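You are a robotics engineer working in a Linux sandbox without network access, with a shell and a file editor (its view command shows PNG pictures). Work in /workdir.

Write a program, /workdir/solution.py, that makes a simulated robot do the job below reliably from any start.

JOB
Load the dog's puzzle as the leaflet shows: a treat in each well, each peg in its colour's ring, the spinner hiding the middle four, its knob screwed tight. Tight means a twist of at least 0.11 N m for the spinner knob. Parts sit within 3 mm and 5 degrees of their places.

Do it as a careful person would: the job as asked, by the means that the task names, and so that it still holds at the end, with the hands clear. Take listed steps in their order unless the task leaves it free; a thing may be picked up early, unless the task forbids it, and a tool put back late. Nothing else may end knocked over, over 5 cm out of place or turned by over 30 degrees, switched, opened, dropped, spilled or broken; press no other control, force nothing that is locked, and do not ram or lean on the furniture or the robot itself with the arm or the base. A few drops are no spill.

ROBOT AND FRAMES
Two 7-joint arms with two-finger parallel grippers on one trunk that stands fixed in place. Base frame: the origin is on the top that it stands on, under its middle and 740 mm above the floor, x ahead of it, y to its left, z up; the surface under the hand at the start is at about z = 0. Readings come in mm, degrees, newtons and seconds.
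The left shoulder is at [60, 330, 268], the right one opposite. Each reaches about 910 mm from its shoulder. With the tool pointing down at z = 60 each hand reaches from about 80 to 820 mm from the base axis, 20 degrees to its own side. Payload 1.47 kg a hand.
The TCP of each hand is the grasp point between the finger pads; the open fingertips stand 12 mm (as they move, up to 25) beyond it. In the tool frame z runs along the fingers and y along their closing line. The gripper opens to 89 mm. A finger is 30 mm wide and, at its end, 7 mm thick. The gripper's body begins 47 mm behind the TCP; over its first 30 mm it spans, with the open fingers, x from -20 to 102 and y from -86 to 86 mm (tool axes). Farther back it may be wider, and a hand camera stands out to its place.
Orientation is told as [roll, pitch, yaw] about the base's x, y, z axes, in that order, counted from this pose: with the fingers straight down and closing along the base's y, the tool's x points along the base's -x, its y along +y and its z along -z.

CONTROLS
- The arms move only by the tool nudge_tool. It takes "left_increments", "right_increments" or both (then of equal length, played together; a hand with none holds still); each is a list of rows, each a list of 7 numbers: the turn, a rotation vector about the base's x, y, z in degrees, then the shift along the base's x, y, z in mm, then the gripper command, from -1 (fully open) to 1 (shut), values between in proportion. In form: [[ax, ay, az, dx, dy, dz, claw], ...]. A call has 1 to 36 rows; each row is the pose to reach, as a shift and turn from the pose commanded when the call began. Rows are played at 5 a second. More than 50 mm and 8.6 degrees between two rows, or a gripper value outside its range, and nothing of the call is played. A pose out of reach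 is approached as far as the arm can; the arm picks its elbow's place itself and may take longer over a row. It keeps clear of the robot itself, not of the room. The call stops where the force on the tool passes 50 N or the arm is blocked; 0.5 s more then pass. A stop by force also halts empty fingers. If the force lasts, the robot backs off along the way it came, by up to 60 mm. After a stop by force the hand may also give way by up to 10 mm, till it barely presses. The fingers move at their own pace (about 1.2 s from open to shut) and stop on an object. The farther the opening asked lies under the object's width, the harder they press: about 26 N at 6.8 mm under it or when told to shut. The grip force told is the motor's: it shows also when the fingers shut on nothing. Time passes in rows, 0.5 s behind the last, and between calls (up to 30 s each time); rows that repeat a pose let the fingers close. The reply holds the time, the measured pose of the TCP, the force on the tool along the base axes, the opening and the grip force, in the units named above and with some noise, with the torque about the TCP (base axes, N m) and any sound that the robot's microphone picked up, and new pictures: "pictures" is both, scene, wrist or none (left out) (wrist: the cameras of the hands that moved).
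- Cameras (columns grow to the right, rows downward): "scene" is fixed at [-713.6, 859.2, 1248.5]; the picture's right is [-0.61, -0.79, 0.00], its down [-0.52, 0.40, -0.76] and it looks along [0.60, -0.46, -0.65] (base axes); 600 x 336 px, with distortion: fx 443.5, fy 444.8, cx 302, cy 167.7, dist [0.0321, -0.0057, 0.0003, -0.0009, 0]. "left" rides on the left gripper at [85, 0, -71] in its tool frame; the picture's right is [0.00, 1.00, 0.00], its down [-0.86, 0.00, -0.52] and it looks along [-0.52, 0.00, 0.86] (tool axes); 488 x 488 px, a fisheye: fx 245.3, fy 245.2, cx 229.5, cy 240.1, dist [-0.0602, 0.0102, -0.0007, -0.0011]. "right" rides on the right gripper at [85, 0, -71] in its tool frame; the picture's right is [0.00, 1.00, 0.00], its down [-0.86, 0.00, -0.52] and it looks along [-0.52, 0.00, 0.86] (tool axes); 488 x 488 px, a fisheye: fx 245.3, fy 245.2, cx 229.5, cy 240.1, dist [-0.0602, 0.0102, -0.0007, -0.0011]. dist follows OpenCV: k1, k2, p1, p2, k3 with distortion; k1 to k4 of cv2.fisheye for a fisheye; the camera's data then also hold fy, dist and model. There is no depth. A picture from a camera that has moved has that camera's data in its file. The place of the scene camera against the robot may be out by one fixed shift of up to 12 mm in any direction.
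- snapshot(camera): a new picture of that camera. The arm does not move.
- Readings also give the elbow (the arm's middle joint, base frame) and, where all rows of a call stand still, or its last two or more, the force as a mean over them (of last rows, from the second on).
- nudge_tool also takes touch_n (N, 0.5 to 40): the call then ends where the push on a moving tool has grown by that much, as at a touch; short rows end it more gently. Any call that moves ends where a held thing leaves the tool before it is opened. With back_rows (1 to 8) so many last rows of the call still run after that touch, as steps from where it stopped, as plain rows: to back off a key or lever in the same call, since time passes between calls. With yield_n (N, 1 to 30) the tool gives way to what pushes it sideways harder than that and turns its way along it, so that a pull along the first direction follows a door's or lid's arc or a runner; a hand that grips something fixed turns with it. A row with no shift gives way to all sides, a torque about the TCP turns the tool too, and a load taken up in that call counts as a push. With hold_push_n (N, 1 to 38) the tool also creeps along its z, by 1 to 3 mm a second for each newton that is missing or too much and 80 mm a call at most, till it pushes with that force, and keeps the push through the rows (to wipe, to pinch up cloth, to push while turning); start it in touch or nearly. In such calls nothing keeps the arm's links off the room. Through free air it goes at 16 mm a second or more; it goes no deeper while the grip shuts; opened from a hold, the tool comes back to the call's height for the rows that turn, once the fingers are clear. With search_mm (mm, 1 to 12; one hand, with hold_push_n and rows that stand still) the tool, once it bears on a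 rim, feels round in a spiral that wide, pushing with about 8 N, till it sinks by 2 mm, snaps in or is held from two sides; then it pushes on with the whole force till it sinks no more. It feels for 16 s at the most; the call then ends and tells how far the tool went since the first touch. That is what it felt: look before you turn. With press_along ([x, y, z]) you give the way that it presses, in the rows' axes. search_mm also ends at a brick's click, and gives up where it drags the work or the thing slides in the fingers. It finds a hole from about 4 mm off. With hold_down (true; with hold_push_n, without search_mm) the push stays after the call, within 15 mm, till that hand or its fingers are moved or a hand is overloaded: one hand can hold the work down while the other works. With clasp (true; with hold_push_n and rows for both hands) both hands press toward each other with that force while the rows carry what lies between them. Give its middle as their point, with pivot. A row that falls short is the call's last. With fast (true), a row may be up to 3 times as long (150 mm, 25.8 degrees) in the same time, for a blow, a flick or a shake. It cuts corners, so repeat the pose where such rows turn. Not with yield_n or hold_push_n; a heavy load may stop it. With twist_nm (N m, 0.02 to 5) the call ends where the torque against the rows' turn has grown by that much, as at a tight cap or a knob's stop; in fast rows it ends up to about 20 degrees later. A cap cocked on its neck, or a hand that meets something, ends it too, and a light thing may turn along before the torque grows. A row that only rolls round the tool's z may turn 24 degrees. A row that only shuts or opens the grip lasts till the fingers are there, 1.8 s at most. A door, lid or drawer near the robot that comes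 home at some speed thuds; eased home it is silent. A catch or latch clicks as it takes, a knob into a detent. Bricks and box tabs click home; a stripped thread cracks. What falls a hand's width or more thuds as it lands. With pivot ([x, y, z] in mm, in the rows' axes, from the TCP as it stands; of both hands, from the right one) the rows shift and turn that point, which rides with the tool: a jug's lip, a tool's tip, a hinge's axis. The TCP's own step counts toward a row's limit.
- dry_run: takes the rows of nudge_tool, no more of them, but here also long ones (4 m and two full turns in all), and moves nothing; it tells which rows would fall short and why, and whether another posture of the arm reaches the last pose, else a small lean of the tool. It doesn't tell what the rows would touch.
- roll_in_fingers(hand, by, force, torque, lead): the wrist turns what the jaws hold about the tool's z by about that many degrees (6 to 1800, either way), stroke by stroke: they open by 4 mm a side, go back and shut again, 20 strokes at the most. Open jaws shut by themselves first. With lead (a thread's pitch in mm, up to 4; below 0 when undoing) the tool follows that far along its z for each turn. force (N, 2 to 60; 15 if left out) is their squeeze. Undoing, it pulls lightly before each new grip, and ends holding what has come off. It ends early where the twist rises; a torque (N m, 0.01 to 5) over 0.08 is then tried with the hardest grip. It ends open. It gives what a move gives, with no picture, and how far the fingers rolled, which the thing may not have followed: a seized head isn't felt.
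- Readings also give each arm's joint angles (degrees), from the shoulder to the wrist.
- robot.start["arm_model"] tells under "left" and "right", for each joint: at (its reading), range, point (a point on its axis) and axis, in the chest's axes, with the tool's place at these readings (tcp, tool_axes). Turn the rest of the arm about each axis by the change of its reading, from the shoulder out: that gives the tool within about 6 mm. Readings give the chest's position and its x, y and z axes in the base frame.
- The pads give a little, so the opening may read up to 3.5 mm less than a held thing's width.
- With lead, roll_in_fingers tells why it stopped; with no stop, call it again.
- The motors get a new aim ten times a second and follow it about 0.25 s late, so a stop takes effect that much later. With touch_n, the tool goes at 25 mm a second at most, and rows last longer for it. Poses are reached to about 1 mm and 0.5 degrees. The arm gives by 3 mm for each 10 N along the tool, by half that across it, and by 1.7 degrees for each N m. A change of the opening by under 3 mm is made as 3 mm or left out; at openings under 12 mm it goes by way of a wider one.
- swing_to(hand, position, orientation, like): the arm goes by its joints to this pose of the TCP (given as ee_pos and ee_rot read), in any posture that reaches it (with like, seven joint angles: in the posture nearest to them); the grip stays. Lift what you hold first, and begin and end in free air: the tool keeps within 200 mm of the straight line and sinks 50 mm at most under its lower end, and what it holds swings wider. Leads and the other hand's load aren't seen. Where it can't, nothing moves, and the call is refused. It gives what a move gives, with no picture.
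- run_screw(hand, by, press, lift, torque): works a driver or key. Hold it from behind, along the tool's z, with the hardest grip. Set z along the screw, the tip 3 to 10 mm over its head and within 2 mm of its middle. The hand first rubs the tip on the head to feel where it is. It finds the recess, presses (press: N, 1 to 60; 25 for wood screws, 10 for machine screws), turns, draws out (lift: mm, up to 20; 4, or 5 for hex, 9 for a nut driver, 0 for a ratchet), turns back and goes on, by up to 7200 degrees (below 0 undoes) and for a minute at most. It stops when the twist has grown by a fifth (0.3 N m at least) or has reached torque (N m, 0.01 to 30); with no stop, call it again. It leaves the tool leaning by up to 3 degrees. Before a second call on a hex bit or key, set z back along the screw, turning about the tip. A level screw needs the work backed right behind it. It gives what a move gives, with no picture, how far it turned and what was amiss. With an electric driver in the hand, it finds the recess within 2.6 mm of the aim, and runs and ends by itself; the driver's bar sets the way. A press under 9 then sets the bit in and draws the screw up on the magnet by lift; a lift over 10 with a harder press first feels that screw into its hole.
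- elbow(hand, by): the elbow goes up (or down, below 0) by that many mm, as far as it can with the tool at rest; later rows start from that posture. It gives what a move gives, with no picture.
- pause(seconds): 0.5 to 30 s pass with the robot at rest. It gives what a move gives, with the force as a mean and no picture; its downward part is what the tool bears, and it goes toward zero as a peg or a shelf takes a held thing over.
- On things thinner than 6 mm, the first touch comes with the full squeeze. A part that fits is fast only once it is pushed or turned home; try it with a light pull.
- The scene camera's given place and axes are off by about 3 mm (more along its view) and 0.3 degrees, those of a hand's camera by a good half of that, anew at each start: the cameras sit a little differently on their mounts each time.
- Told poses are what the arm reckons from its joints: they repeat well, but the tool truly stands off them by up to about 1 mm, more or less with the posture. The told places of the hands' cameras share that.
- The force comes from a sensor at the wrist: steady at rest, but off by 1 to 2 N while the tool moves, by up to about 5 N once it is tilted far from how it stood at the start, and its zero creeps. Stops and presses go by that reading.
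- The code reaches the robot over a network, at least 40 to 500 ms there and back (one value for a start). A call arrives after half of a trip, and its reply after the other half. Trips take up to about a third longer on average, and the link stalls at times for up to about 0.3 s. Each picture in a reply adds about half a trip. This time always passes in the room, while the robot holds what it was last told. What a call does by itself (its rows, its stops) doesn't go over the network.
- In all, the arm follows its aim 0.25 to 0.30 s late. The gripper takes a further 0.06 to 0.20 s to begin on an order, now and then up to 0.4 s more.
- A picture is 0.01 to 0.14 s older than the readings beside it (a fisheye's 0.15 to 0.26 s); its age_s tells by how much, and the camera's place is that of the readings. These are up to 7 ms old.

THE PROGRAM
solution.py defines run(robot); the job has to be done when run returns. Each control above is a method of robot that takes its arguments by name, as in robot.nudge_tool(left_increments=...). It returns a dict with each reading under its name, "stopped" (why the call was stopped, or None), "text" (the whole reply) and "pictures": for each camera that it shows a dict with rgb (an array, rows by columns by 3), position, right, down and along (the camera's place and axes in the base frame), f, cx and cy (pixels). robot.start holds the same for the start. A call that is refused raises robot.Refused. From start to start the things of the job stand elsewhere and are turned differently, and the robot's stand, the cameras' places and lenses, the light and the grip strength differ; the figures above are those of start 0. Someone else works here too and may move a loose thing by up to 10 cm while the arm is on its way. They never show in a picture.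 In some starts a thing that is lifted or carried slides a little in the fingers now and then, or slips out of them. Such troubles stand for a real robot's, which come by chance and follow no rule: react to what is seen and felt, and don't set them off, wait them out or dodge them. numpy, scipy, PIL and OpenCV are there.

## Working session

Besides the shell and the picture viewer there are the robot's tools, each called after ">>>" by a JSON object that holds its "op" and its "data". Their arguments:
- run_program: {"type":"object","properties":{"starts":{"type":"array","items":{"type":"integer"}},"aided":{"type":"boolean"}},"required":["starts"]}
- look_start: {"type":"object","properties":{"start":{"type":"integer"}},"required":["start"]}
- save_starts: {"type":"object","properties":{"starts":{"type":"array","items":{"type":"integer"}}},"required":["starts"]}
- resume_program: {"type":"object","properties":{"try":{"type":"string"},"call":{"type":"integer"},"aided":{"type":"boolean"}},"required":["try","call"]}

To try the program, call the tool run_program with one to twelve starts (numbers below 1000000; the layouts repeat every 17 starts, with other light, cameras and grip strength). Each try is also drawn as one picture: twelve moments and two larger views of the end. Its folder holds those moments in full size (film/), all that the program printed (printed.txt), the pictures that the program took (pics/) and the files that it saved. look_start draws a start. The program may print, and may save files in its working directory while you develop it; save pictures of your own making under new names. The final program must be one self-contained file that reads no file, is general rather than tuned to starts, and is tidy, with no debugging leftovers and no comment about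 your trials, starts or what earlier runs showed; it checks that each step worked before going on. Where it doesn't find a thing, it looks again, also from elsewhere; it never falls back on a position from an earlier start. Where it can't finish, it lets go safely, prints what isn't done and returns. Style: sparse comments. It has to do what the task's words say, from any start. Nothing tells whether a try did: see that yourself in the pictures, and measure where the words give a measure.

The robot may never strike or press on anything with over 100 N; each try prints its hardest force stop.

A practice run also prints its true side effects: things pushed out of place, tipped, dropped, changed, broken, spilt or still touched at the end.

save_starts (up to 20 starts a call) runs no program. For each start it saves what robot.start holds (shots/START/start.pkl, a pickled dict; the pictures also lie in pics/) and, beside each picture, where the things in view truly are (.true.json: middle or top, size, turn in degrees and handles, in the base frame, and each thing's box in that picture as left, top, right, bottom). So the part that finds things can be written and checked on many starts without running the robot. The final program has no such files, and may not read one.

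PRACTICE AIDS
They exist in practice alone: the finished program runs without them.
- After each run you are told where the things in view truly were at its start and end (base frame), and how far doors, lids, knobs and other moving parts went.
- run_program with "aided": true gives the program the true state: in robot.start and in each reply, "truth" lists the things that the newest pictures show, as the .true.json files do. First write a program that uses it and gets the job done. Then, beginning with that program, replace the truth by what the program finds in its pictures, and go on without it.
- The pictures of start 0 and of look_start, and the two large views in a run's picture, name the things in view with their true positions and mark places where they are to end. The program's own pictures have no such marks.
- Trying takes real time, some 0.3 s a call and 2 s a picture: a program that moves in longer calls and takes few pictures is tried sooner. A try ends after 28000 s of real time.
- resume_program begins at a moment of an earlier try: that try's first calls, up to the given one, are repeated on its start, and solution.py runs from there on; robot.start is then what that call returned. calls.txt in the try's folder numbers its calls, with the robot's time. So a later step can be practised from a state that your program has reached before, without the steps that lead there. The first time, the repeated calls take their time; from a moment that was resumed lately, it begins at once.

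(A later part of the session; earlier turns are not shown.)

```bash
cd /workdir && cat src/c_task.py
```

```text
# For each kind of part: its width, the height of the band that is gripped, and how far the fingertips reach past that.
GRIPS = {'treat': (26.0, 8.0, 1.0), 'spinner': (31.0, 19.0, 9.0), 'knob': (32.5, 9.0, 5.0),
         **{colour: (30.5, 41.5, 14.5) for colour in COLOURS}}
# The (radius, height) of the cylinders that a standing part takes up.
TIERS = {'treat': [(13, 16)], 'knob': [(16, 19)], 'spinner': [(72, 8), (16, 28)], **{colour: [(23, 18), (15, 51)] for colour in COLOURS}}
LOOKOUTS = [(330, 330), (330, 110), (300, 520), (240, 60), (430, 400)]
SEARCH_GRID = list(itertools.product((320, 470, 160), (0, 160, -160, 320, -320, 500, -500)))
MIDDLE = np.zeros(2)
TILT_RANGE = (-55.0, 30.0)
LEAF_ORBIT, LEAF_WIDTH, LEAF_TOP = 46.5, 52.0, 7.4
THREAD_PITCH, SCREWING_Z = 1.25, 96.5
TIGHT_NM = 0.2
CENTRED_MM = 2.2
RELEASE_GAP = 2.0
TRIES = 8


def by_faces(held):
    """Tells whether a part that lies so in the tool's frame has its axis along the fingers' closing line."""
    return abs(held[1, 2]) > 0.7


def grip_width(kind, held):
    return SHAPES[kind].height if by_faces(held) else GRIPS[kind][0]


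def righting_tilt(held):
    """The tilt of the hand at which that part is upright."""
    return 0.0 if by_faces(held) else np.degrees(np.arctan2(-held[0, 2], -held[2, 2]))


class Puzzle:
    def __init__(self, robot):
        self.robot = robot
        self.arms = [Arm(robot, 'left'), Arm(robot, 'right')]
        self.board = None
        self.rings = np.zeros((4, 4))
        self.seen = {kind: [] for kind in GRIPS}
        self.fitted = {}
        # For each well in which a treat lies flat: how far that is off its middle.
        self.filled = {}
        self.failures = []
        # The kind of part being worked on, and its pose if it has been found fallen.
        self.kind, self.stray = 'treat', None
        # The arm in use, the kind of part that it holds, and that part's pose in the tool's frame.
        self.arm, self.load, self.held = self.arms[0], None, None
        self.askew = False

    # Seeing

    def carried(self, view):
        return [(SHAPES[self.load], view.tool @ self.held)] if self.load else []

    def on_the_board(self, board):
        return [(POST, board)] + [(SHAPES[kind], board @ pose) for kind, pose in self.fitted.items()]

    def see_board(self, view, focus=None):
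        """Measures the board anew in this view; tells whether it was seen."""
        middle_open = 'spinner' not in self.fitted

        def refine(guess):
            others = self.carried(view) + self.on_the_board(guess)
            return fit(board_shape(middle_open), guess, [view], (8, 8, 0.5, 0.1, 0.1, 4), others=others, focus=focus)
        pose, match = (None, 0) if self.board is None else refine(self.board)
        if match < 0.7:
            guess = spot_board(view, middle_open, self.carried(view))
            if guess is not None:
                if self.board is not None and abs(wrap(yaw_of(guess) - yaw_of(self.board))) > 90:
                    guess = guess @ upright((0, 0), 0, 180)
                pose, match = best_of([(pose, match), refine(guess)])
        if match < 0.55:
            return False
        anchor = np.r_[MIDDLE if focus is None else focus, BOARD_TOP]
        yaw = yaw_of(pose)
        self.board = upright((apply(pose, anchor) - turn('z', yaw) @ anchor)[:2], 0, yaw)
        return True

    def note(self, view):
        """Remembers the loose parts in this view, and gives them."""
        found = {kind: spot_knob(view) if kind == 'knob' else spot_part(view, kind) for kind in GRIPS if kind not in ('treat', self.load, *self.fitted)}
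        found['treat'] = spot_treats(view, self.board)
        for kind, poses in found.items():
            for pose in poses:
                self.forget(kind, pose)
                self.seen[kind].append(pose)
        return found

    def forget(self, kind, pose):
        self.seen[kind] = [p for p in self.seen[kind] if apart(p[:2, 3], pose[:2, 3]) > 22]

    def look(self, arm):
        view = arm.view()
        if self.see_board(view):
            self.rings += ring_shares(view, self.board)
        self.note(view)
        return view

    def survey(self, enough, arms=None, z=260.0):
        """Looks over the table from one place after another until enough() holds."""
        for (x, y), arm in itertools.product(LOOKOUTS, arms or self.arms):
            if enough():
                return
            self.use(arm)
            if arm.travel(arm.lookout(x, y, z)):
                self.look(arm)

    def look_round(self, xy):
        """Gives views of a place from three sides."""
        arm = min(self.arms, key=lambda a: abs(apart(xy, a.base) - 430) + 90 * (a is not self.arm))
        if not arm.calibrated:
            self.calibrate(arm)
        self.use(arm)
        arm.raise_elbow()
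        xy = np.array([min(xy[0], 490), xy[1]])
        xy = arm.base + np.clip(apart(xy, arm.base), FREE_RADIUS + 10, 600) * heading(arm.bearing(xy))
        arm.asked_opening = FULL_OPENING
        rolls = np.array([45, 165, 285]) + 15 * (len(self.failures) % 3)
        return [self.look(arm) for roll in (rolls if arm.roll_of(arm.stance()) < 180 else rolls[::-1])
                if arm.travel(np.r_[xy, TRAVEL_Z, arm.yaw_for(xy, roll), 0])]

    def examine(self, xy):
        """Searches round a place for a fallen part of the kind being worked on."""
        kind, self.stray = self.kind, None
        views = self.look_round(xy)
        if len(views) < 2:
            return
        self.seen[kind] = [pose for pose in self.seen[kind] if apart(pose[:2, 3], views[0].tool[:2, 3]) > 150 or
                           fit(SHAPES[kind], pose, views, (4, 4, 0, 0, 0, 0), (5, 3, 2))[1] > 0.65]
        if kind != 'treat' and any(apart(pose[:2, 3], xy) < 150 for pose in self.seen[kind]):
            return
        self.stray = find_stray(kind, views, self.board, self.on_the_board(self.board), self.columns())
        if kind == 'treat' and self.stray is None:
            for well in set(map(tuple, WELLS)) - set(self.filled):
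                if apart(self.site(well), xy) < 140:
                    self.settle(well, views)

    def calibrate(self, arm):
        """Finds how the hand's camera sits, by looking at the board from several sides."""
        self.use(arm)
        views = []
        for roll, z in ((40, 190), (100, TRAVEL_Z), (170, TRAVEL_Z), (240, TRAVEL_Z)):
            middle = self.board[:2, 3]
            yaw = arm.yaw_for(middle, roll)
            if arm.travel(np.r_[middle + 25 * heading(yaw), z, yaw, 0]):
                before, view = self.board, arm.view()
                if self.see_board(view):
                    views = views + [view] if apart(before[:2, 3], self.board[:2, 3]) < 9 else [view]
                    self.note(view)
        if len(views) >= 3:
            mount, match = calibrate(views, self.board, 'spinner' not in self.fitted)
            if match > 0.6:
                arm.mount, arm.calibrated = mount, True

    # Choosing stances

    def use(self, arm):
        """Makes this the working arm, with the other one out of the way."""
        self.arm = arm
        for other in self.arms:
            if other is not arm:
                other.park()

    def site(self, spot, z=0.0):
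        return apply(self.board, np.r_[spot, z])

    def columns(self, ignore=None):
        """(x, y, radius, top) of all that stands on the table, but for the board and the part at ignore."""
        parts = [(kind, pose) for kind, poses in self.seen.items() for pose in poses] + \
                [(kind, self.board @ pose) for kind, pose in self.fitted.items()]
        return [(*arm.base, 76, 330) for arm in self.arms] + [(0, 0, 62, 999), (*self.board[:2, 3], 6, POST_TOP)] + \
               [(*pose[:2, 3], radius, pose[2, 3] + top) for kind, pose in parts for radius, top in TIERS[kind]
                if ignore is None or apart(pose[:2, 3], ignore) > 15]

    def crowding(self, stance, opening, ignore=None, over_board=False):
        """A penalty that grows as the hand comes near anything."""
        spheres = gripper_spheres(opening)
        centres, radii = apply(tool_pose(stance), spheres[:, :3]), spheres[:, 3]
        gaps = [np.min(np.hypot(np.maximum(np.hypot(*(centres[:, :2] - (x, y)).T) - radius, 0),
                                np.maximum(centres[:, 2] - top, 0)) - radii) for x, y, radius, top in self.columns(ignore)]
        if not over_board:
            outside = abs(apply(np.linalg.inv(self.board), centres)) - np.r_[BOARD_HALF, BOARD_TOP]
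            gaps.append(np.min(np.linalg.norm(np.maximum(outside, 0), axis=1) - radii))
        # The leaflet leans back behind the parts.
        foot = max(530.0, stance[0] + 45)
        gaps.append(np.min((foot + 0.5 * centres[:, 2] - centres[:, 0]) * 0.89 - radii))
        return float(np.sum(np.maximum(15 - np.array(gaps), 0) ** 2) / 10)

    @staticmethod
    def strain(arm, stance):
        """A penalty for stances at the limits of the arm or far from where it is."""
        reach, bend = np.transpose([arm.wrist(stance), arm.wrist(at_height(stance, TRAVEL_Z))])
        roll = arm.roll_of(stance)
        return max(0, max(reach) - 615) + max(0, 150 - min(reach)) + 3 * max(0, 27 - min(bend)) + \
            0.3 * max(0, abs(roll - 180) - 145) + 0.01 * abs(roll - arm.roll_of(arm.stance()))

    def grasp_stance(self, kind, pose, yaw, tilt):
        """The stance for taking a part, at the nearest yaw that suits it."""
        (_, band, depth), lean = GRIPS[kind], lean_of(pose)
        point = apply(pose, [0, 0, band])
        ground = max(SHAPES[kind].levels(pose)[0] + LEAF_TOP * (kind == 'spinner'), BOARD_TOP * on_board(self.board, point))
        if 6 < lean < 174:
            period = 90 if kind in ('treat', 'knob') and 60 < lean < 120 else 180
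            yaw += wrap(np.degrees(np.arctan2(pose[1, 2], pose[0, 2])) - yaw, period)
            depth = depth if lean < 45 else 8.0
        elif kind in SYMMETRY:
            # Each pad meets two lobes of the knob, or a flat of the spinner's hub.
            yaw += wrap(yaw_of(pose) + 22.5 - yaw, 45)
        if not on_board(self.board, point):
            # Close to the board's side, the fingers are set off from it.
            local = apply(np.linalg.inv(self.board), point)[:2]
            away = self.board[:2, :2] @ (local - np.clip(local, -BOARD_HALF, BOARD_HALF))
            point[:2] += heading(yaw) * (heading(yaw) @ away) * max(0, 20 / np.linalg.norm(away) - 1)
        along = tool_pose([0, 0, 0, yaw, tilt])[:3, 2]
        tips = point + depth * along
        tips[2] = max(tips[2], ground + 2 + 14 * abs(np.sin(np.radians(tilt))))
        return np.r_[tips - along * fingertip(GRIPS[kind][0]), yaw, tilt]

    def grasps(self, kind, pose, target):
        """(penalty, arm, stance) for the ways to take a part."""
        xy, options = apply(pose, [0, 0, GRIPS[kind][1]])[:2], []
        for arm in self.arms:
            # Near its own foot an arm has to lean the hand, with the camera outward.
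            radius = min(apart(xy, arm.base), apart(target, arm.base) + 30)
            lean = 0.0 if radius > 222 else min(4 + (222 - radius) * 0.19, 27.0)
            detour = 25 * (apart(target, arm.base) > 690) + 10 * (not arm.calibrated) + 0.3 * lean + \
                0.1 * max(0, -arm.side * xy[1] - 120) + 10 * (kind == 'knob' and lean > 0)
            rolls, tilts = range(20, 341, 10) if lean == 0 else range(165, 196, 15), [lean]
            if lean_of(pose) > 6:
                rolls, tilts = range(45, 360, 90), range(-50, 31, 10)
            for roll, tilt in itertools.product(rolls, tilts):
                stance = self.grasp_stance(kind, pose, arm.yaw_for(xy, roll), tilt)
                held = np.linalg.inv(tool_pose(stance)) @ pose
                penalty = detour + self.strain(arm, stance) + \
                    self.crowding(stance, grip_width(kind, held) + 16, pose[:2, 3], on_board(self.board, xy))
                if lean_of(pose) > 6:
                    righting = righting_tilt(held)
                    penalty += 0.6 * abs(righting - np.clip(righting, *TILT_RANGE)) + (1 if kind == 'spinner' else 0.1) * abs(righting) + \
                        (40 + 0.2 * abs(tilt)) * by_faces(held)
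                options.append((penalty, arm, stance))
        return sorted(options, key=lambda option: option[0])

    def placing_stance(self, point, yaw):
        """The stance at which the held part has its foot at this point, and is as upright as the wrist allows."""
        tilt = np.clip(righting_tilt(self.held), *TILT_RANGE)
        return np.r_[point - tool_pose([0, 0, 0, yaw, tilt])[:3, :3] @ self.held[:3, 3], yaw, tilt]

    def fitting_stance(self, spot, z, yaw):
        """The same for a place on the board; for the spinner, at the nearest yaw that lays its leaves over the wells."""
        if self.load == 'spinner':
            yaw += wrap(yaw_of(self.board) - yaw_of(tool_pose(self.placing_stance(np.zeros(3), yaw)) @ self.held), 90)
        return self.placing_stance(self.site(spot, z), yaw)

    def approach(self, options):
        """Travels to above the best of these stances that its arm can reach, and gives it."""
        def alike(arm, stance, others, angle):
            return sum(a is arm and apart(s, stance) < 40 and np.abs(s[3:] - stance[3:]).max() < angle for a, s in others)
        options = sorted(options, key=lambda option: option[0] + 15 * alike(*option[1:], self.failures, 30))
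        for from_parking in (False, True):
            if from_parking:
                self.arm.park()
            tried = []
            for _, arm, stance in options:
                if sum(a is arm for a, _ in tried) >= 9 or alike(arm, stance, tried, 19):
                    continue
                tried.append((arm, stance))
                self.use(arm)
                arm.raise_elbow()
                path = arm.route(stance)
                arrived = arm.can_reach(path + line(path[-1], stance)) and arm.travel(stance)
                self.check_grip()
                if arrived:
                    return stance
        raise Trouble('out of reach')

    # Taking a part

    def find(self, kind):
        """The pose of a loose part of this kind; a fallen one comes first."""
        self.kind = kind
        self.survey(lambda: self.stray is not None or self.seen[kind])
        for xy in SEARCH_GRID:
            if self.stray is None and not self.seen[kind]:
                self.examine(xy)
        if self.stray is not None:
            return self.stray
        if not self.seen[kind]:
            raise Trouble('not found')
        if kind == 'treat':
            return max(self.seen[kind], key=lambda p: min(apart(p[:2, 3], arm.base) for arm in self.arms) + 99 * p[2, 3])
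        return self.seen[kind][-1]

    def hover_over(self, kind, pose, target):
        """Brings an open hand over the part, following it if it was moved. Gives its pose, the stance for it and the view."""
        for _ in range(4):
< truncated lines 297-446 >
...rouble('the board keeps moving')

    def align(self, spot, z):
        """Centres the part over its place with its foot at this height, by what the camera sees of both."""
        arm = self.arm
        for _ in range(4):
            stance = self.fitting_stance(spot, z, arm.stance()[3])
            arm.play(line(arm.stance(), stance, 20) + [stance])
            if not self.see_board(self.see_held(), spot):
                raise Trouble('the board is not in sight')
            miss = self.fitting_stance(spot, z, arm.stance()[3]) - arm.stance()
            if np.linalg.norm(miss[:3]) < 2.5 and np.linalg.norm(miss[3:]) < 3:
                return
            if np.linalg.norm(miss[:2]) > 15:
                break
        raise Trouble('it does not come over its place')

    def lower(self, spot, z, force):
        """Lowers the part straight into its place, until its foot is at this height or it touches."""
        arm = self.arm
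        goal = self.fitting_stance(spot, z, arm.stance()[3])
        arm.play([at_height(goal, arm.stance()[2])] + line(at_height(goal, arm.stance()[2]), goal, 3), touch_n=force)
        self.check_grip()

    def insert(self, spot, mouth, seat):
        """Lowers the part to its seat, and feels for the way in if it bears on the rim."""
        for search in (False, True, False, True):
            self.lower(spot, seat - 3, 4)
            if search and self.foot() > seat + 2:
                self.arm.play([self.arm.stance()] * 3, hold_push_n=8, search_mm=3, press_along=[0, 0, -1])
                self.check_grip()
            if self.foot() < seat + 2:
                return
            if self.load in COLOURS and self.foot() > mouth - 1.5:
                # On the rim its height is known, so the picture tells how far it has shifted in the fingers.
                self.held[:3, 3] += self.arm.tool()[2, :3] * (mouth - self.foot())
                self.see_held(standing=True)
            self.arm.move(at_height(self.arm.stance(), self.arm.stance()[2] + mouth + 4 - self.foot()), 10)
            self.align(spot, mouth + 4)
        raise Trouble('it does not go in')

    def put_treat(self, well):
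        if well not in self.filled:
            self.bring('treat', well, BOARD_TOP + 6, BOARD_TOP - 6)
            tips = apply(self.arm.aim, [(x, 0, fingertip(24)) for x in (-14, 14)])[:, 2].min()
            self.lower(well, self.foot() - (tips - BOARD_TOP - 0.5), 2)
            # Fingers that only just open guide the treat as it sinks.
            self.arm.grip(GRIPS['treat'][0] + RELEASE_GAP)
            self.let_go()
            self.see_treat(well)
        for _ in range(4):
            if np.linalg.norm(self.filled[well]) > CENTRED_MM:
                self.centre_treat(self.site(well)[:2], self.filled.pop(well))
                self.see_treat(well)

    def see_treat(self, well):
        pose = flat_treat(self.overlook(well), self.site(well))
        if pose is None:
            raise Trouble('the treat is not seen flat in its well')
        self.filled[well] = (pose[:3, 3] - self.site(well))[:2]

    def settle(self, well, views):
        """Finds out whether this well holds a treat, and tips it over until it lies flat."""
        for _ in range(10):
            centre = self.site(well)[:2]
            pose = find_in_well(views, centre, self.on_the_board(self.board))
            if pose is None:
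                return
            if lean_of(pose) == 0:
                self.filled[well] = pose[:2, 3] - centre
                return
            self.tip_over(pose, centre)
            views = self.look_round(centre)
        raise Trouble('a treat does not lie flat')

    def reach_in(self, point, way):
        """Brings a corner of the shut fingers, leaning along way, over a point in a well. Gives the stance for that point."""
        options = []
        for arm, roll in itertools.product(self.arms, (90, 270)):
            yaw = arm.yaw_for(point, roll)
            stance = np.r_[0, 0, 0, yaw + wrap(np.degrees(np.arctan2(way[1], way[0])) - yaw, 180), -45]
            stance[:3] = point - apply(tool_pose(stance), [-15, 0, fingertip(0)])
            options.append((self.strain(arm, stance) + self.crowding(stance, 0, None, True) + 30 * (arm is not self.arm), arm, stance))
            arm.asked_opening = 0
        stance = self.approach(options)
        self.arm.move(at_height(stance, stance[2] + 25), 20)
        return stance

    def tip_over(self, pose, centre):
        """Pushes high up on the face of a treat that leans or stands on edge in a well."""
        normal, inward = pose[:3, 2], np.r_[centre - apply(pose, [0, 0, 8])[:2], 0]
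        normal = normal * np.sign(normal[2] if abs(normal[2]) > 0.25 else -normal @ inward)
        way = -normal[:2] / np.linalg.norm(normal[:2])
        spot = apply(pose, [0, 0, 8]) + 8 * normal + 9 * np.r_[way * normal[2], np.linalg.norm(normal[:2])]
        start, end = (np.r_[centre + way * np.clip(way @ (p[:2] - centre), -11.5, 11.5), max(p[2], LEDGE + 1.5)]
                      for p in (spot + 9 * normal, spot - 24 * normal))
        stance = self.reach_in(start, way)
        arm, goal = self.arm, stance + np.r_[end - start, 0, 0]
        if not arm.move(stance, 3, touch_n=2):
            # The corner has landed on the treat, and drags it over by its top.
            stance[2] = arm.stance()[2] - 1.2
            goal[2] = min(goal[2], stance[2]) if abs(normal[2]) > 0.25 else stance[2] - 1
        arm.play([stance] + line(stance, goal, 1.0), touch_n=12)
        arm.rise()

    def centre_treat(self, centre, offset):
        """Presses lightly on a treat that lies flat in a well, and slides it to the middle."""
        stance = self.reach_in(np.r_[centre + 1.3 * offset, PIT_FLOOR + SHAPES['treat'].height], offset)
        arm = self.arm
        arm.move(at_height(stance, stance[2] - 3), 2, touch_n=2)
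        start = arm.stance()
        goal = start - np.r_[offset, 0, 0, 0]
        arm.play([start] * 4 + line(start, goal, 0.7) + [goal] * 2, hold_push_n=3, press_along=[0, 0, -1])
        arm.rise()

    def measure(self, view, kind):
        """A fitted part's pose on the board, as this view shows it, or None."""
        others = [(SHAPES[other], self.board @ pose) for other, pose in self.fitted.items()
                  if other != kind and (kind == 'spinner' or other != 'spinner')]
        spread = (0.3, 0.3, 4, 0.3, 0.3, 15 * (kind in SYMMETRY))
        guesses = [self.board @ self.fitted[kind] @ upright(MIDDLE, 0, yaw) for yaw in range(0, SYMMETRY.get(kind, 1), 15)]
        pose, match = best_of(fit(SHAPES[kind], guess, [view], spread, others=others) for guess in guesses)
        return np.linalg.inv(self.board) @ pose if match > 0.25 else None

    def put_on(self, kind, spot, mouth, seat):
        self.bring(kind, spot, mouth + 6, seat)
        self.insert(spot, mouth, seat)
        self.fitted[kind] = upright(spot, seat)
        self.seen[kind] = []
        self.let_go()
        pose = self.measure(self.look(self.arm), kind)
        if pose is None or abs(pose[2, 3] - seat) > 4:
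            del self.fitted[kind]
            raise Trouble('it is not seated')

    def put_peg(self, colour):
        wells = max(itertools.permutations(range(4)), key=lambda wells: self.rings[range(4), wells].sum())
        self.put_on(colour, CORNER_WELLS[wells[COLOURS.index(colour)]], BOARD_TOP, LEDGE)

    def overlook(self, spot):
        """Gives a view from above this place on the board."""
        point = self.site(spot, TRAVEL_Z)
        if apart(self.arm.stance(), point) > 60 or self.arm.stance()[4] < -20:
            stances = [(arm, np.r_[point, arm.yaw_for(point, roll), 0]) for arm in self.arms for roll in range(20, 341, 20)]
            self.approach([(self.strain(arm, stance) + 20 * (arm is not self.arm), arm, stance) for arm, stance in stances])
        return self.look(self.arm)

    def square_spinner(self):
        """Checks that the leaves lie over the wells; if not, takes one leaf by its sides and leads it there."""
        for _ in range(4):
            pose = self.measure(self.overlook(MIDDLE), 'spinner')
            if pose is None:
                raise Trouble('the spinner is not in sight')
            error = wrap(yaw_of(pose), 90)
            if abs(error) < 2:
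                return
            options = []
            for arm, leaf in itertools.product(self.arms, range(45, 360, 90)):
                point = self.site(LEAF_ORBIT * heading(leaf + error), BOARD_TOP + 2 + fingertip(LEAF_WIDTH))
                for facing in (0, 180):
                    middle = arm.yaw_for(point, 180)
                    stance = np.r_[point, middle + wrap(yaw_of(self.board) + leaf + error + facing - middle), 0]
                    penalty = self.strain(arm, stance) + self.crowding(stance, LEAF_WIDTH + 12, self.site(MIDDLE), True)
                    options.append((penalty + 20 * (arm is not self.arm), arm, stance))
                arm.asked_opening = LEAF_WIDTH + 12
            stance = self.approach(options)
            arm, middle = self.arm, self.site(MIDDLE)
            arm.move(at_height(stance, 95))
            if not arm.move(stance, 5, touch_n=4):
                raise Trouble('the fingers met something')
            arm.grip(LEAF_WIDTH - 2)
            arm.play([np.r_[middle + turn('z', -angle) @ (stance[:3] - middle), stance[3] - angle, 0]
                      for angle in np.r_[np.linspace(0, error, 2 + int(abs(error) / 4)), error]], touch_n=10)
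            arm.grip(LEAF_WIDTH + 12)
            arm.rise()
        raise Trouble('the spinner does not stay over the wells')

    def put_knob(self):
        if 'knob' in self.fitted:
            self.overlook(MIDDLE)
            self.arm.grip(GRIPS['knob'][0] + 14)
        else:
            self.bring('knob', MIDDLE, POST_TOP + 5, POST_SHOULDER)
            self.insert(MIDDLE, POST_TOP, POST_TOP - 3)
            self.load, self.seen['knob'], self.fitted['knob'] = None, [], upright(MIDDLE, POST_SHOULDER)
            stance = self.arm.stance()
            sweep = min(300.0, 160 + self.arm.side * (self.arm.roll_of(stance) - 180))
            self.arm.play(line(stance, stance - [0, 0, 0, sweep, 0], swing=12), hold_push_n=4, twist_nm=0.1)
        if not any(self.turn_knob(1800, TIGHT_NM) and self.knob_is_tight() for _ in range(5)):
            raise Trouble('the knob does not get tight')
        self.let_go()
        pose = self.measure(self.look(self.arm), 'knob')
        if pose is not None and pose[2, 3] > POST_SHOULDER + 4.5:
            self.turn_knob(-400, 2 * TIGHT_NM)
            raise Trouble('the knob jams on its thread')

    def turn_knob(self, angle, torque):
        """Rolls the knob on its post; tells whether it came to a stop."""
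        arm = self.arm
        if arm.read('opening') > GRIPS['knob'][0] + 5:
            arm.move(np.r_[self.site(MIDDLE, SCREWING_Z), arm.stance()[3], 0], 5, touch_n=6)
            arm.grip(0)
        if abs(arm.read('opening') - GRIPS['knob'][0]) > 6:
            del self.fitted['knob']
            raise Trouble('the knob is not on its post')
        arm.take(self.robot.roll_in_fingers(hand=arm.name, by=angle, force=15, torque=torque, lead=THREAD_PITCH * np.sign(angle).item()))
        arm.asked_opening = float(arm.read('opening'))
        return bool(arm.reply['stopped'])

    def knob_is_tight(self):
        """Turns the knob on, degree by degree, to read how hard it resists."""
        arm = self.arm
        arm.grip(0)
        for _ in range(30):
            arm.play([arm.stance() - [0, 0, 0, 1, 0]] * 2)
            if arm.read('ft_torque')[2] >= TIGHT_NM:
                return True
        return False

    # The job

    def recover(self, keep_load):
        """Gets the hand clear after a failed step, and looks for the part if it is no longer held."""
        arm = self.arm
        self.failures.append((arm, arm.stance()))
        if self.load:
            arm.rise()
            self.check_grip()
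            if not keep_load:
                self.set_down(self.site(MIDDLE))
            return
        self.let_go()
        if self.board is not None and self.kind not in self.fitted:
            self.examine(arm.stance()[:2])

    def attempt(self, step, *arguments):
        for count in range(TRIES):
            try:
                if count:
                    self.recover(keep_load=count % 2)
                step(*arguments)
                return True
            except (Trouble, self.robot.Refused, ValueError, cv2.error) as trouble:
                print(f'Retrying: {trouble}')
        return False

    def find_board(self):
        for arm in self.arms:
            self.look(arm)
        self.survey(lambda: self.board is not None and len(self.seen['treat']) >= 6 and all(self.seen.values()))
        for z in (190.0, 330.0):
            self.survey(lambda: self.board is not None, z=z)
        if self.board is None:
            raise Trouble('the board is not found')

    def withdraw(self):
        """Stands down what is still held, and takes both hands clear."""
        if self.load:
            try:
                self.set_down(self.site(MIDDLE))
            except Trouble:
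                self.arm.move(at_height(self.arm.stance(), 20), 5, touch_n=3)
        if self.load or self.arm.stance()[2] < TRAVEL_Z - 5:
            self.let_go()
        for arm in self.arms:
            arm.park()

    def far_first(self, wells):
        """The wells in an order in which no treat is carried over a full one."""
        source = np.mean([pose[:2, 3] for pose in self.seen['treat']] or [self.arms[0].base], 0)
        return sorted(map(tuple, wells), key=lambda well: -apart(self.site(well), source))

    def work(self):
        """Does the steps in their order; gives the names of those that are left undone."""
        if not self.attempt(self.find_board):
            return ['anything, as the board was not found']
        steps = [('a treat in a middle well', self.put_treat, well) for well in self.far_first(MIDDLE_WELLS)] + \
                [('the spinner', self.put_on, 'spinner', MIDDLE, POST_TOP, BOARD_TOP), ('the knob', self.put_knob),
                 ('the turn of the spinner', self.square_spinner)] + \
                [('a treat in a corner well', self.put_treat, well) for well in self.far_first(CORNER_WELLS)] + \
                [(f'the {colour} peg', self.put_peg, colour) for colour in COLOURS] + \
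                [('the turn of the spinner', self.square_spinner)]
        while steps and self.attempt(*steps[0][1:]):
            steps.pop(0)
        return [step[0] for step in steps] + \
               ['centring a treat' for offset in self.filled.values() if np.linalg.norm(offset) > 3]


def run(robot):
    puzzle = Puzzle(robot)
    undone = puzzle.work()
    try:
        puzzle.withdraw()
    except robot.Refused:
        undone.append('taking the hands clear')
    print('Not done: ' + ', '.join(undone) if undone else 'The puzzle is loaded.')
```

```bash
cd /workdir && sed -n 295,448p src/c_task.py
```

```text
        """Brings an open hand over the part, following it if it was moved. Gives its pose, the stance for it and the view."""
        for _ in range(4):
            options = self.grasps(kind, pose, target)
            if not options[0][1].calibrated:
                self.calibrate(options[0][1])
            for arm in self.arms:
                arm.asked_opening = GRIPS[kind][0] + 24
            self.forget(kind, pose)
            stance = self.approach(options)
            view = self.arm.view()
            found = self.note(view)[kind]
            if pose is self.stray:
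                return pose, stance, view
            if not found:
                raise Trouble('not where it was')
            expected, pose = pose, min(found, key=lambda p: apart(p[:2, 3], pose[:2, 3]))
            if apart(expected[:2, 3], pose[:2, 3]) < 15:
                return pose, self.grasp_stance(kind, pose, *stance[3:]), view
        raise Trouble('it keeps moving')

    def pick(self, kind, target):
        """Takes a part of this kind and lifts it."""
        pose, stance, far = self.hover_over(kind, self.find(kind), target)
        arm, shape, fallen = self.arm, SHAPES[kind], pose is self.stray
        self.stray = None
        tips = apply(tool_pose(stance), [(x, 0, fingertip(GRIPS[kind][0])) for x in (-14, 14)])[:, 2].min()
        rise = apply(pose, shape.lumps[-1])[:, 2].max() + 12 - tips
        if not (arm.move(at_height(stance, max(stance[2] + rise, 90))) and arm.move(at_height(stance, stance[2] + rise), 5, touch_n=6)):
            raise Trouble('the hand met something')
        near = arm.view()
        self.forget(kind, pose)
        if kind == 'treat' and not fallen:
            pose = fit(shape, pose, [far, near], (5, 5, 5, 0, 0, 0))[0]
            pose[2, 3] = min((0.0, TRAY_FLOOR, BOARD_TOP), key=lambda z: abs(z - pose[2, 3]))
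        spread = (1, 1, 0, 0, 0, 2) if fallen else (5, 5, 0, 0, 0, 20 * (kind in SYMMETRY))
        pose, match = fit(shape, pose, [near], spread, (3, 2) if fallen else (8, 5, 3, 2))
        if match < (0.25 if fallen else 0.5):
            raise Trouble('not where it was')
        stance = self.grasp_stance(kind, pose, *stance[3:])
        above = at_height(stance, stance[2] + rise - 4)
        arm.asked_opening = grip_width(kind, np.linalg.inv(tool_pose(stance)) @ pose) + 14
        arm.play(line(arm.stance(), above, 5) + [above] * 4 * fallen + line(above, stance, 5), touch_n=5)
        short = arm.stance()[2] - stance[2]
        if short > (7.5 if lean_of(pose) > 45 else 2.5):
            raise Trouble('the fingers met something')
        if short > 2.5:
            arm.move(arm.stance() + [0, 0, 1.5, 0, 0])
        arm.grip(0)
        self.load, self.held = kind, np.linalg.inv(arm.tool()) @ pose
        self.held[1, 3] -= apply(self.held, [0, 0, GRIPS[kind][1]])[1]
        self.askew = lean_of(pose) > 6
        self.see_held(standing=True)
        arm.rise()
        self.check_grip()

    def fetch(self, kind, target):
        """Takes a part, and takes it anew until it is held squarely by a hand that reaches the target."""
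        for _ in range(5):
            if not self.load:
                self.pick(kind, target)
            if not (self.askew or apart(target, self.arm.base) > 700 or kind == 'knob' and lean_of(self.held) < 177):
                return
            self.set_down(target)
        raise Trouble('no good grip')

    def check_grip(self):
        if self.load and abs(self.arm.read('opening') - grip_width(self.load, self.held) + 1.7) > 5:
            self.load = None
            raise Trouble('it is not in the fingers')

    def see_held(self, standing=False):
        """Measures anew how the part lies in the fingers, and gives the view."""
        self.check_grip()
        view, shape = self.arm.view(), SHAPES[self.load]
        frame, spin = turn('z', self.arm.stance()[3]), 5 * (self.load in SYMMETRY)
        pose = view.tool @ self.held
        if standing:
            slid, match = fit(shape, pose, [view], (3, 1, 0, 0, 0, spin), (6, 4, 3, 2), frame=frame)
        else:
            # A carried part may slide down; a shift across is believed only where it explains the picture clearly better.
            slid, match = best_of(fit(shape, pose_of([0, 0, -drop]) @ pose, [view], (0, 0.5, 4, 0, 0, spin), (5, 3, 2), frame=frame)
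                                  for drop in (0, 4, 8))
            shifted, better = fit(shape, slid, [view], (4, 0.5, 4, 0, 0, spin), frame=frame)
            if better > max(match + 0.15, 0.65):
                slid, match = shifted, better
        if match > 0.4:
            self.held = np.linalg.inv(view.tool) @ slid
        return view

    def foot(self):
        return (self.arm.tool() @ self.held)[2, 3]

    def let_go(self):
        self.arm.grip(self.arm.read('opening') + 13.5)
        self.load = None
        self.arm.rise()

    def set_down(self, target):
        """Stands the held part on a bare spot, from where an upright hand can take it to the target."""
        arm, kind = self.arm, self.load
        radius, columns = TIERS[kind][0][0], np.array(self.columns())

        def awkwardness(arm, xy):
            return max(0, abs(apart(xy, arm.base) - 450) - 190)

        def penalty(xy):
            room = min(np.min(np.hypot(*(columns[:, :2] - xy).T) - columns[:, 2]), 520 - xy[0],
                       np.max(abs(apply(np.linalg.inv(self.board), [*xy, 0])[:2]) - BOARD_HALF)) - radius
            return 3 * max(0, 45 - room) + awkwardness(arm, xy) + 0.03 * apart(xy, arm.stance()) + \
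                min(awkwardness(a, xy) + awkwardness(a, target) for a in self.arms)
        spots = sorted(map(np.array, itertools.product(range(160, 481, 20), range(-560, 561, 20))), key=penalty)
        for _ in range(8):
            xy = spots[0]
            spots = [spot for spot in spots if apart(spot, xy) > 70]
            stances = [self.placing_stance(np.r_[xy, 0], arm.yaw_for(xy, roll)) for roll in range(20, 341, 20)]
            stance = self.approach([(self.strain(arm, s) + self.crowding(s, GRIPS[kind][0] + 12), arm, s) for s in stances])
            view = self.see_held()
            pixels = view.project(lathe([(r, 0) for r in np.linspace(5, radius + 22, 6)], xy))
            visible = view.sample(view.clear * (1 - view.cover(self.carried(view), 4)), pixels) > 0.99
            if np.sum(visible & (view.sample(view.mask('bare'), pixels) < 0.5)) > 0.06 * visible.sum():
                continue
            arm.move(self.placing_stance(np.r_[xy, -3], stance[3]), 5, touch_n=3)
            self.check_grip()
            pose = arm.tool() @ self.held
            if SHAPES[kind].levels(pose)[0] < (10 if self.askew else 6):
                self.let_go()
                if self.askew:
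                    return self.examine(xy)
                return self.seen[kind].append(upright(xy, 0, yaw_of(pose)))
            arm.rise()
        raise Trouble('no free spot')

    # Putting a part in its place

    def bring(self, kind, spot, hover, seat):
        """Fetches a part, and centres it with its foot at the height hover over its place on the board."""
        self.fetch(kind, self.site(spot))
        arm = self.arm
        for _ in range(4):
            point, options = self.site(spot), []
            for roll in range(20, 341, 10):
                stance = self.fitting_stance(spot, seat, arm.yaw_for(point, roll))
                blind = 0.03 * apart(apply(tool_pose(stance), [85, 0, -71]), self.board[:2, 3])
                unwound = 0.1 * abs(roll - 180 - 140 * arm.side) * (kind == 'knob')
                options.append((self.strain(arm, stance) + self.crowding(stance, GRIPS[kind][0] + 12, point, True) + blind + unwound,
                                arm, stance))
            self.approach(options)
            if not self.see_board(self.see_held()):
                self.survey(lambda: self.see_board(arm.view()), [arm])
            elif apart(point, self.site(spot)) < 15:
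                return self.align(spot, hover)
        raise Trouble('the board keeps moving')

    def align(self, spot, z):
```

```bash
cd /workdir && cat src/b_arm.py src/z_debug.py
```

```text
# A stance is [x, y, z, yaw, tilt] of the TCP; a positive tilt leans the wrist toward the camera's side.
TRAVEL_Z = 145.0
FULL_OPENING = 89.0
FREE_RADIUS = 260.0
UPPER_ARM, FOREARM = 298.0, 351.0


class Trouble(Exception):
    """A step did not work."""


def tool_pose(stance):
    return pose_of(stance[:3], turn('yz', [-stance[4], stance[3]]) @ TOOL_DOWN)


def at_height(stance, z):
    return np.r_[stance[:2], z, stance[3:]]


def line(a, b, step=40.0, swing=8.0):
    count = int(max(np.linalg.norm((b - a)[:3]) / step, np.linalg.norm((b - a)[3:]) / swing)) + 1
    return list(np.linspace(a, b, count + 1)[1:])


def gripper_spheres(opening):
    half, tip = opening / 2, fingertip(opening)
    pairs = [(11, half + 3.5, tip - 4, 4.5), (9, half + 6, tip - 22, 8), (6, half + 14, tip - 42, 14),
             (0, half + 24, -50, 18), (0, 25, -85, 38)]
    return np.array([(sx * x, sy * y, z, r) for x, y, z, r in pairs for sx, sy in SIGNS] +
                    [(50, 0, -85, 16), (84, 0, -68, 20), (0, 0, -130, 42), (0, 0, -190, 48), (0, 0, -247, 50)])


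class Arm:
    def __init__(self, robot, name):
        self.robot, self.name = robot, name
        self.side = 1 if name == 'left' else -1
        self.base = np.array([60.0, 330.0 * self.side])
        self.reply = robot.start
        self.aim = self.tool()
        self.asked_opening = FULL_OPENING
        self.mount = np.zeros(6)
        self.calibrated = self.parked = False

    def read(self, key):
        return np.array(self.reply[f'{self.name}_{key}'], float)

    def tool(self):
        return pose_of(self.read('ee_pos'), turn('xyz', self.read('ee_rot')) @ TOOL_DOWN)

    def bearing(self, xy):
        return np.degrees(np.arctan2(xy[1] - self.base[1], xy[0] - self.base[0]))

    def yaw_for(self, xy, roll):
        """The yaw at which the wrist is rolled this far (0 to 360) from the camera facing the arm's own foot."""
        return self.bearing(xy) + self.side * roll

    def roll_of(self, stance):
        return self.side * (stance[3] - self.bearing(stance))

    def stance(self):
        yaw = np.degrees(np.arctan2(-self.aim[0, 1], self.aim[1, 1]))
        near = self.yaw_for(self.aim[:2, 3], self.read('joint angles')[6] + 180)
        return np.r_[self.aim[:3, 3], near + wrap(yaw - near), np.degrees(np.arcsin(-self.aim[2, 0]))]

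    def wrist(self, stance):
        """About how far the wrist is from the shoulder at this stance, and how far the hand bends down from the forearm."""
        axis, outward = tool_pose(stance)[:3, 2], np.r_[heading(self.bearing(stance)), 0]
        across = outward - axis * (outward @ axis)
        span = stance[:3] - 247 * axis - 76 * across / np.linalg.norm(across) - np.r_[self.base, 268]
        reach = np.linalg.norm(span)
        forearm = np.arctan2(span[2], span @ outward) - np.arccos(np.clip((reach ** 2 + FOREARM ** 2 - UPPER_ARM ** 2) / (2 * reach * FOREARM), -1, 1))
        return reach, np.degrees(forearm - np.arctan2(axis[2], axis @ outward))

    def _rows(self, stances):
        claw = float(np.clip(1 - 2 * self.asked_opening / FULL_OPENING, -1, 1))
        return {f'{self.name}_increments': [
            [*Rotation.from_matrix(pose[:3, :3] @ self.aim[:3, :3].T).as_rotvec(degrees=True).tolist(),
             *(pose[:3, 3] - self.aim[:3, 3]).tolist(), claw] for pose in map(tool_pose, stances)]}

    def take(self, reply):
        self.reply, self.parked = reply, False
        self.aim = self.tool()

    def play(self, stances, **options):
        """Plays the stances; tells whether the last one was reached."""
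        for i in range(0, len(stances), 36):
            chunk = stances[i:i + 36]
            self.take(self.robot.nudge_tool(**self._rows(chunk), **options))
            goal = tool_pose(chunk[-1])
            miss = np.r_[self.aim[:3, 3] - goal[:3, 3],
                         Rotation.from_matrix(self.aim[:3, :3] @ goal[:3, :3].T).as_rotvec(degrees=True)]
            if self.reply['stopped'] or np.linalg.norm(miss[:3]) > 4 or np.linalg.norm(miss[3:]) > 3:
                return False
            # Rows count from the commanded pose, round which the reached one scatters.
            if np.linalg.norm(miss[:3]) < 1.5 and 'hold_push_n' not in options:
                self.aim = moved(goal, 0.25 * miss)
        return True

    def move(self, goal, step=40.0, **options):
        return self.play(line(self.stance(), np.array(goal, float), step), **options)

    def rise(self):
        stance = self.stance()
        return stance[2] > TRAVEL_Z - 5 or self.move(at_height(stance, TRAVEL_Z), 25)

    def grip(self, opening):
        self.asked_opening = opening
        self.play([self.stance()] * 3)
        return float(self.read('opening'))

    def view(self):
        picture = self.reply['pictures'].get(self.name) or self.robot.snapshot(camera=self.name)['pictures'][self.name]
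        return View(picture, self.mount, self.tool(), float(self.read('opening')))

    def route(self, goal):
        """Stances up to travelling height, across, clear of the arm's own foot, and to above the goal."""
        start = self.stance()
        first, last = at_height(start, max(start[2], TRAVEL_Z)), at_height(goal, max(goal[2], TRAVEL_Z))
        if np.linalg.norm(last[:2] - first[:2]) < 25 and abs(last[3] - first[3]) < 25:
            return line(start, first) + line(first, last)

        def outward(stance):
            if apart(stance, self.base) >= FREE_RADIUS:
                return np.r_[stance[:4], max(stance[4], 0)]
            return np.r_[self.base + FREE_RADIUS * heading(self.bearing(stance)), stance[2:4], 0]
        a, b = outward(first), outward(last)
        across = line(a, b, 34, 6.5)
        for share, stance in zip(np.linspace(0, 1, len(across) + 1)[1:], across):
            stance[:2] = outward(stance)[:2]
            stance[3] = self.yaw_for(stance, self.roll_of(a) + share * (self.roll_of(b) - self.roll_of(a)))
        stops = [start, first, a, *across, last]
        return [s for p, q in zip(stops, stops[1:]) if np.abs(q - p).max() > 0.01 for s in line(p, q)] or [last]

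    def can_reach(self, stances):
        picks = np.unique(np.linspace(0, len(stances) - 1, 30).round().astype(int))
        try:
            return 'short' not in self.robot.dry_run(**self._rows([stances[i] for i in picks]))['text']
        except self.robot.Refused:
            return False

    def travel(self, goal):
        """Goes to above the goal."""
        path = self.route(goal)
        return self.play(path + [path[-1]])

    def raise_elbow(self):
        if abs(self.read('joint angles')[2]) > 45 and apart(self.stance(), self.base) > 230 and self.rise():
            try:
                self.take(self.robot.elbow(hand=self.name, by=300))
            except self.robot.Refused:
                pass

    def lookout(self, x, y, z=260.0):
        xy = np.array([x, y * self.side])
        return np.r_[xy, z, self.yaw_for(xy, max(20.0, -self.side * self.bearing(xy))), 0]

    def park(self):
        if not self.parked:
            goal = self.lookout(320, 450)
            self.raise_elbow()
            self.parked = self.travel(goal)


import pickle as _pk, sys as _sys, traceback as _tb
np.set_printoptions(precision=2, suppress=True, linewidth=200)
class _Rec:
    n = 0
    def __init__(s, robot):
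        s.r, s.log, s.Refused, s.start, s.n = robot, [('start', None, robot.start)], robot.Refused, robot.start, 0
    def __getattr__(s, name):
        def call(**k):
            s.n += 1; _Rec.n = s.n
            who = '<'.join(f.name for f in _tb.extract_stack()[-2:-8:-1] if f.name not in ('work', 'run', 'play', '<lambda>', 'attempt', '_run0'))
            try: R = getattr(s.r, name)(**k)
            except s.Refused as e:
                s.log.append((name, k, str(e))); print(f'#{s.n} REFUSED', name, e); raise
            s.log.append((name, k, R))
            h = 'left' if 'left_increments' in k or k.get('hand') == 'left' or k.get('camera') == 'left' else 'right'
            o = {a: b for a, b in k.items() if 'incr' not in a and a != 'hand'}
            if name == 'dry_run':
                if 'short' in R['text']: print(f'#{s.n} dry', R['text'][:200])
            elif name != 'snapshot':
                ex = [f'{a}: {b}' for a, b in R.items() if not a.startswith(('left_', 'right_', 'chest', 'text', 'pictures', 'truth', 'stopped')) and a != 't' and 'allow' not in a]
                print(f"#{s.n} t{R['t']} {h[0]} {who} {o or ''} p{R[h+'_ee_pos']} r{R[h+'_ee_rot']} F{R[h+'_force']} T{R[h+'_ft_torque'][2]} w{R[h+'_opening']}/{R[h+'_gripper_force']} J3={R[h+'_joint angles'][2]}", (R['stopped'] or '')[:90], *ex)
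            return R
        return call
_fit0, _cal0 = fit, calibrate
def fit(shape, pose, views, spread, *a, **k):
    p, m = _fit0(shape, pose, views, spread, *a, **k)
    who = _sys._getframe(1).f_code.co_name
    if who == '<genexpr>': who = _sys._getframe(3).f_code.co_name
    if not who.startswith(('spot_', 'fit_stray', 'find_in_well')):
        nm = [n for n, s in SHAPES.items() if s is shape] or ['board']
        print(f'   fit {who} {nm[0]} {p[:3, 3]} yaw {yaw_of(p):.1f} lean {lean_of(p):.1f} d{k.get("frame", np.eye(3)).T @ (p[:3, 3] - pose[:3, 3])} m{m:.2f}')
    return p, m
_fs0 = fit_stray
def fit_stray(kind, point, views, others):
    p, m = _fs0(kind, point, views, others)
    print(f'   stray {kind} from {point} mid {apply(p, [0, 0, SHAPES[kind].height / 2])} lean {lean_of(p):.0f} low {SHAPES[kind].levels(p)[0]:.1f} m{m:.2f}')
    return p, m
def calibrate(*a):
    r = _cal0(*a); print('   calibrate', r); return r
_run0 = run
def run(robot):
    rec = _Rec.me = _Rec(robot)
    try: _run0(rec)
    except Exception: _tb.print_exc(file=_log); _ev.append('CRASH ' + _tb.format_exc()[-600:])
    finally:
        for n, k, R in rec.log:
            if isinstance(R, dict):
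                for p in R.get('pictures', {}).values(): p['rgb'] = None
        _pk.dump(rec.log, open('log.pkl', 'wb'))
        _print0(*[e.replace('Retrying: ', '')[:110] for e in _ev if 'not in the fingers' not in e or 'PLAN' not in globals()], sep='\n'); _log.close()
_ev = []
_log = open('log.txt', 'w')
_print0 = print
def print(*a, **k):
    if a and isinstance(a[0], str) and a[0].startswith(('Retry', 'Not done', 'The puzzle')): _ev.append(f'#{_Rec.n} ' + ' '.join(map(str, a)))
    k.pop('file', None); _print0(*a, **k, file=_log)
```

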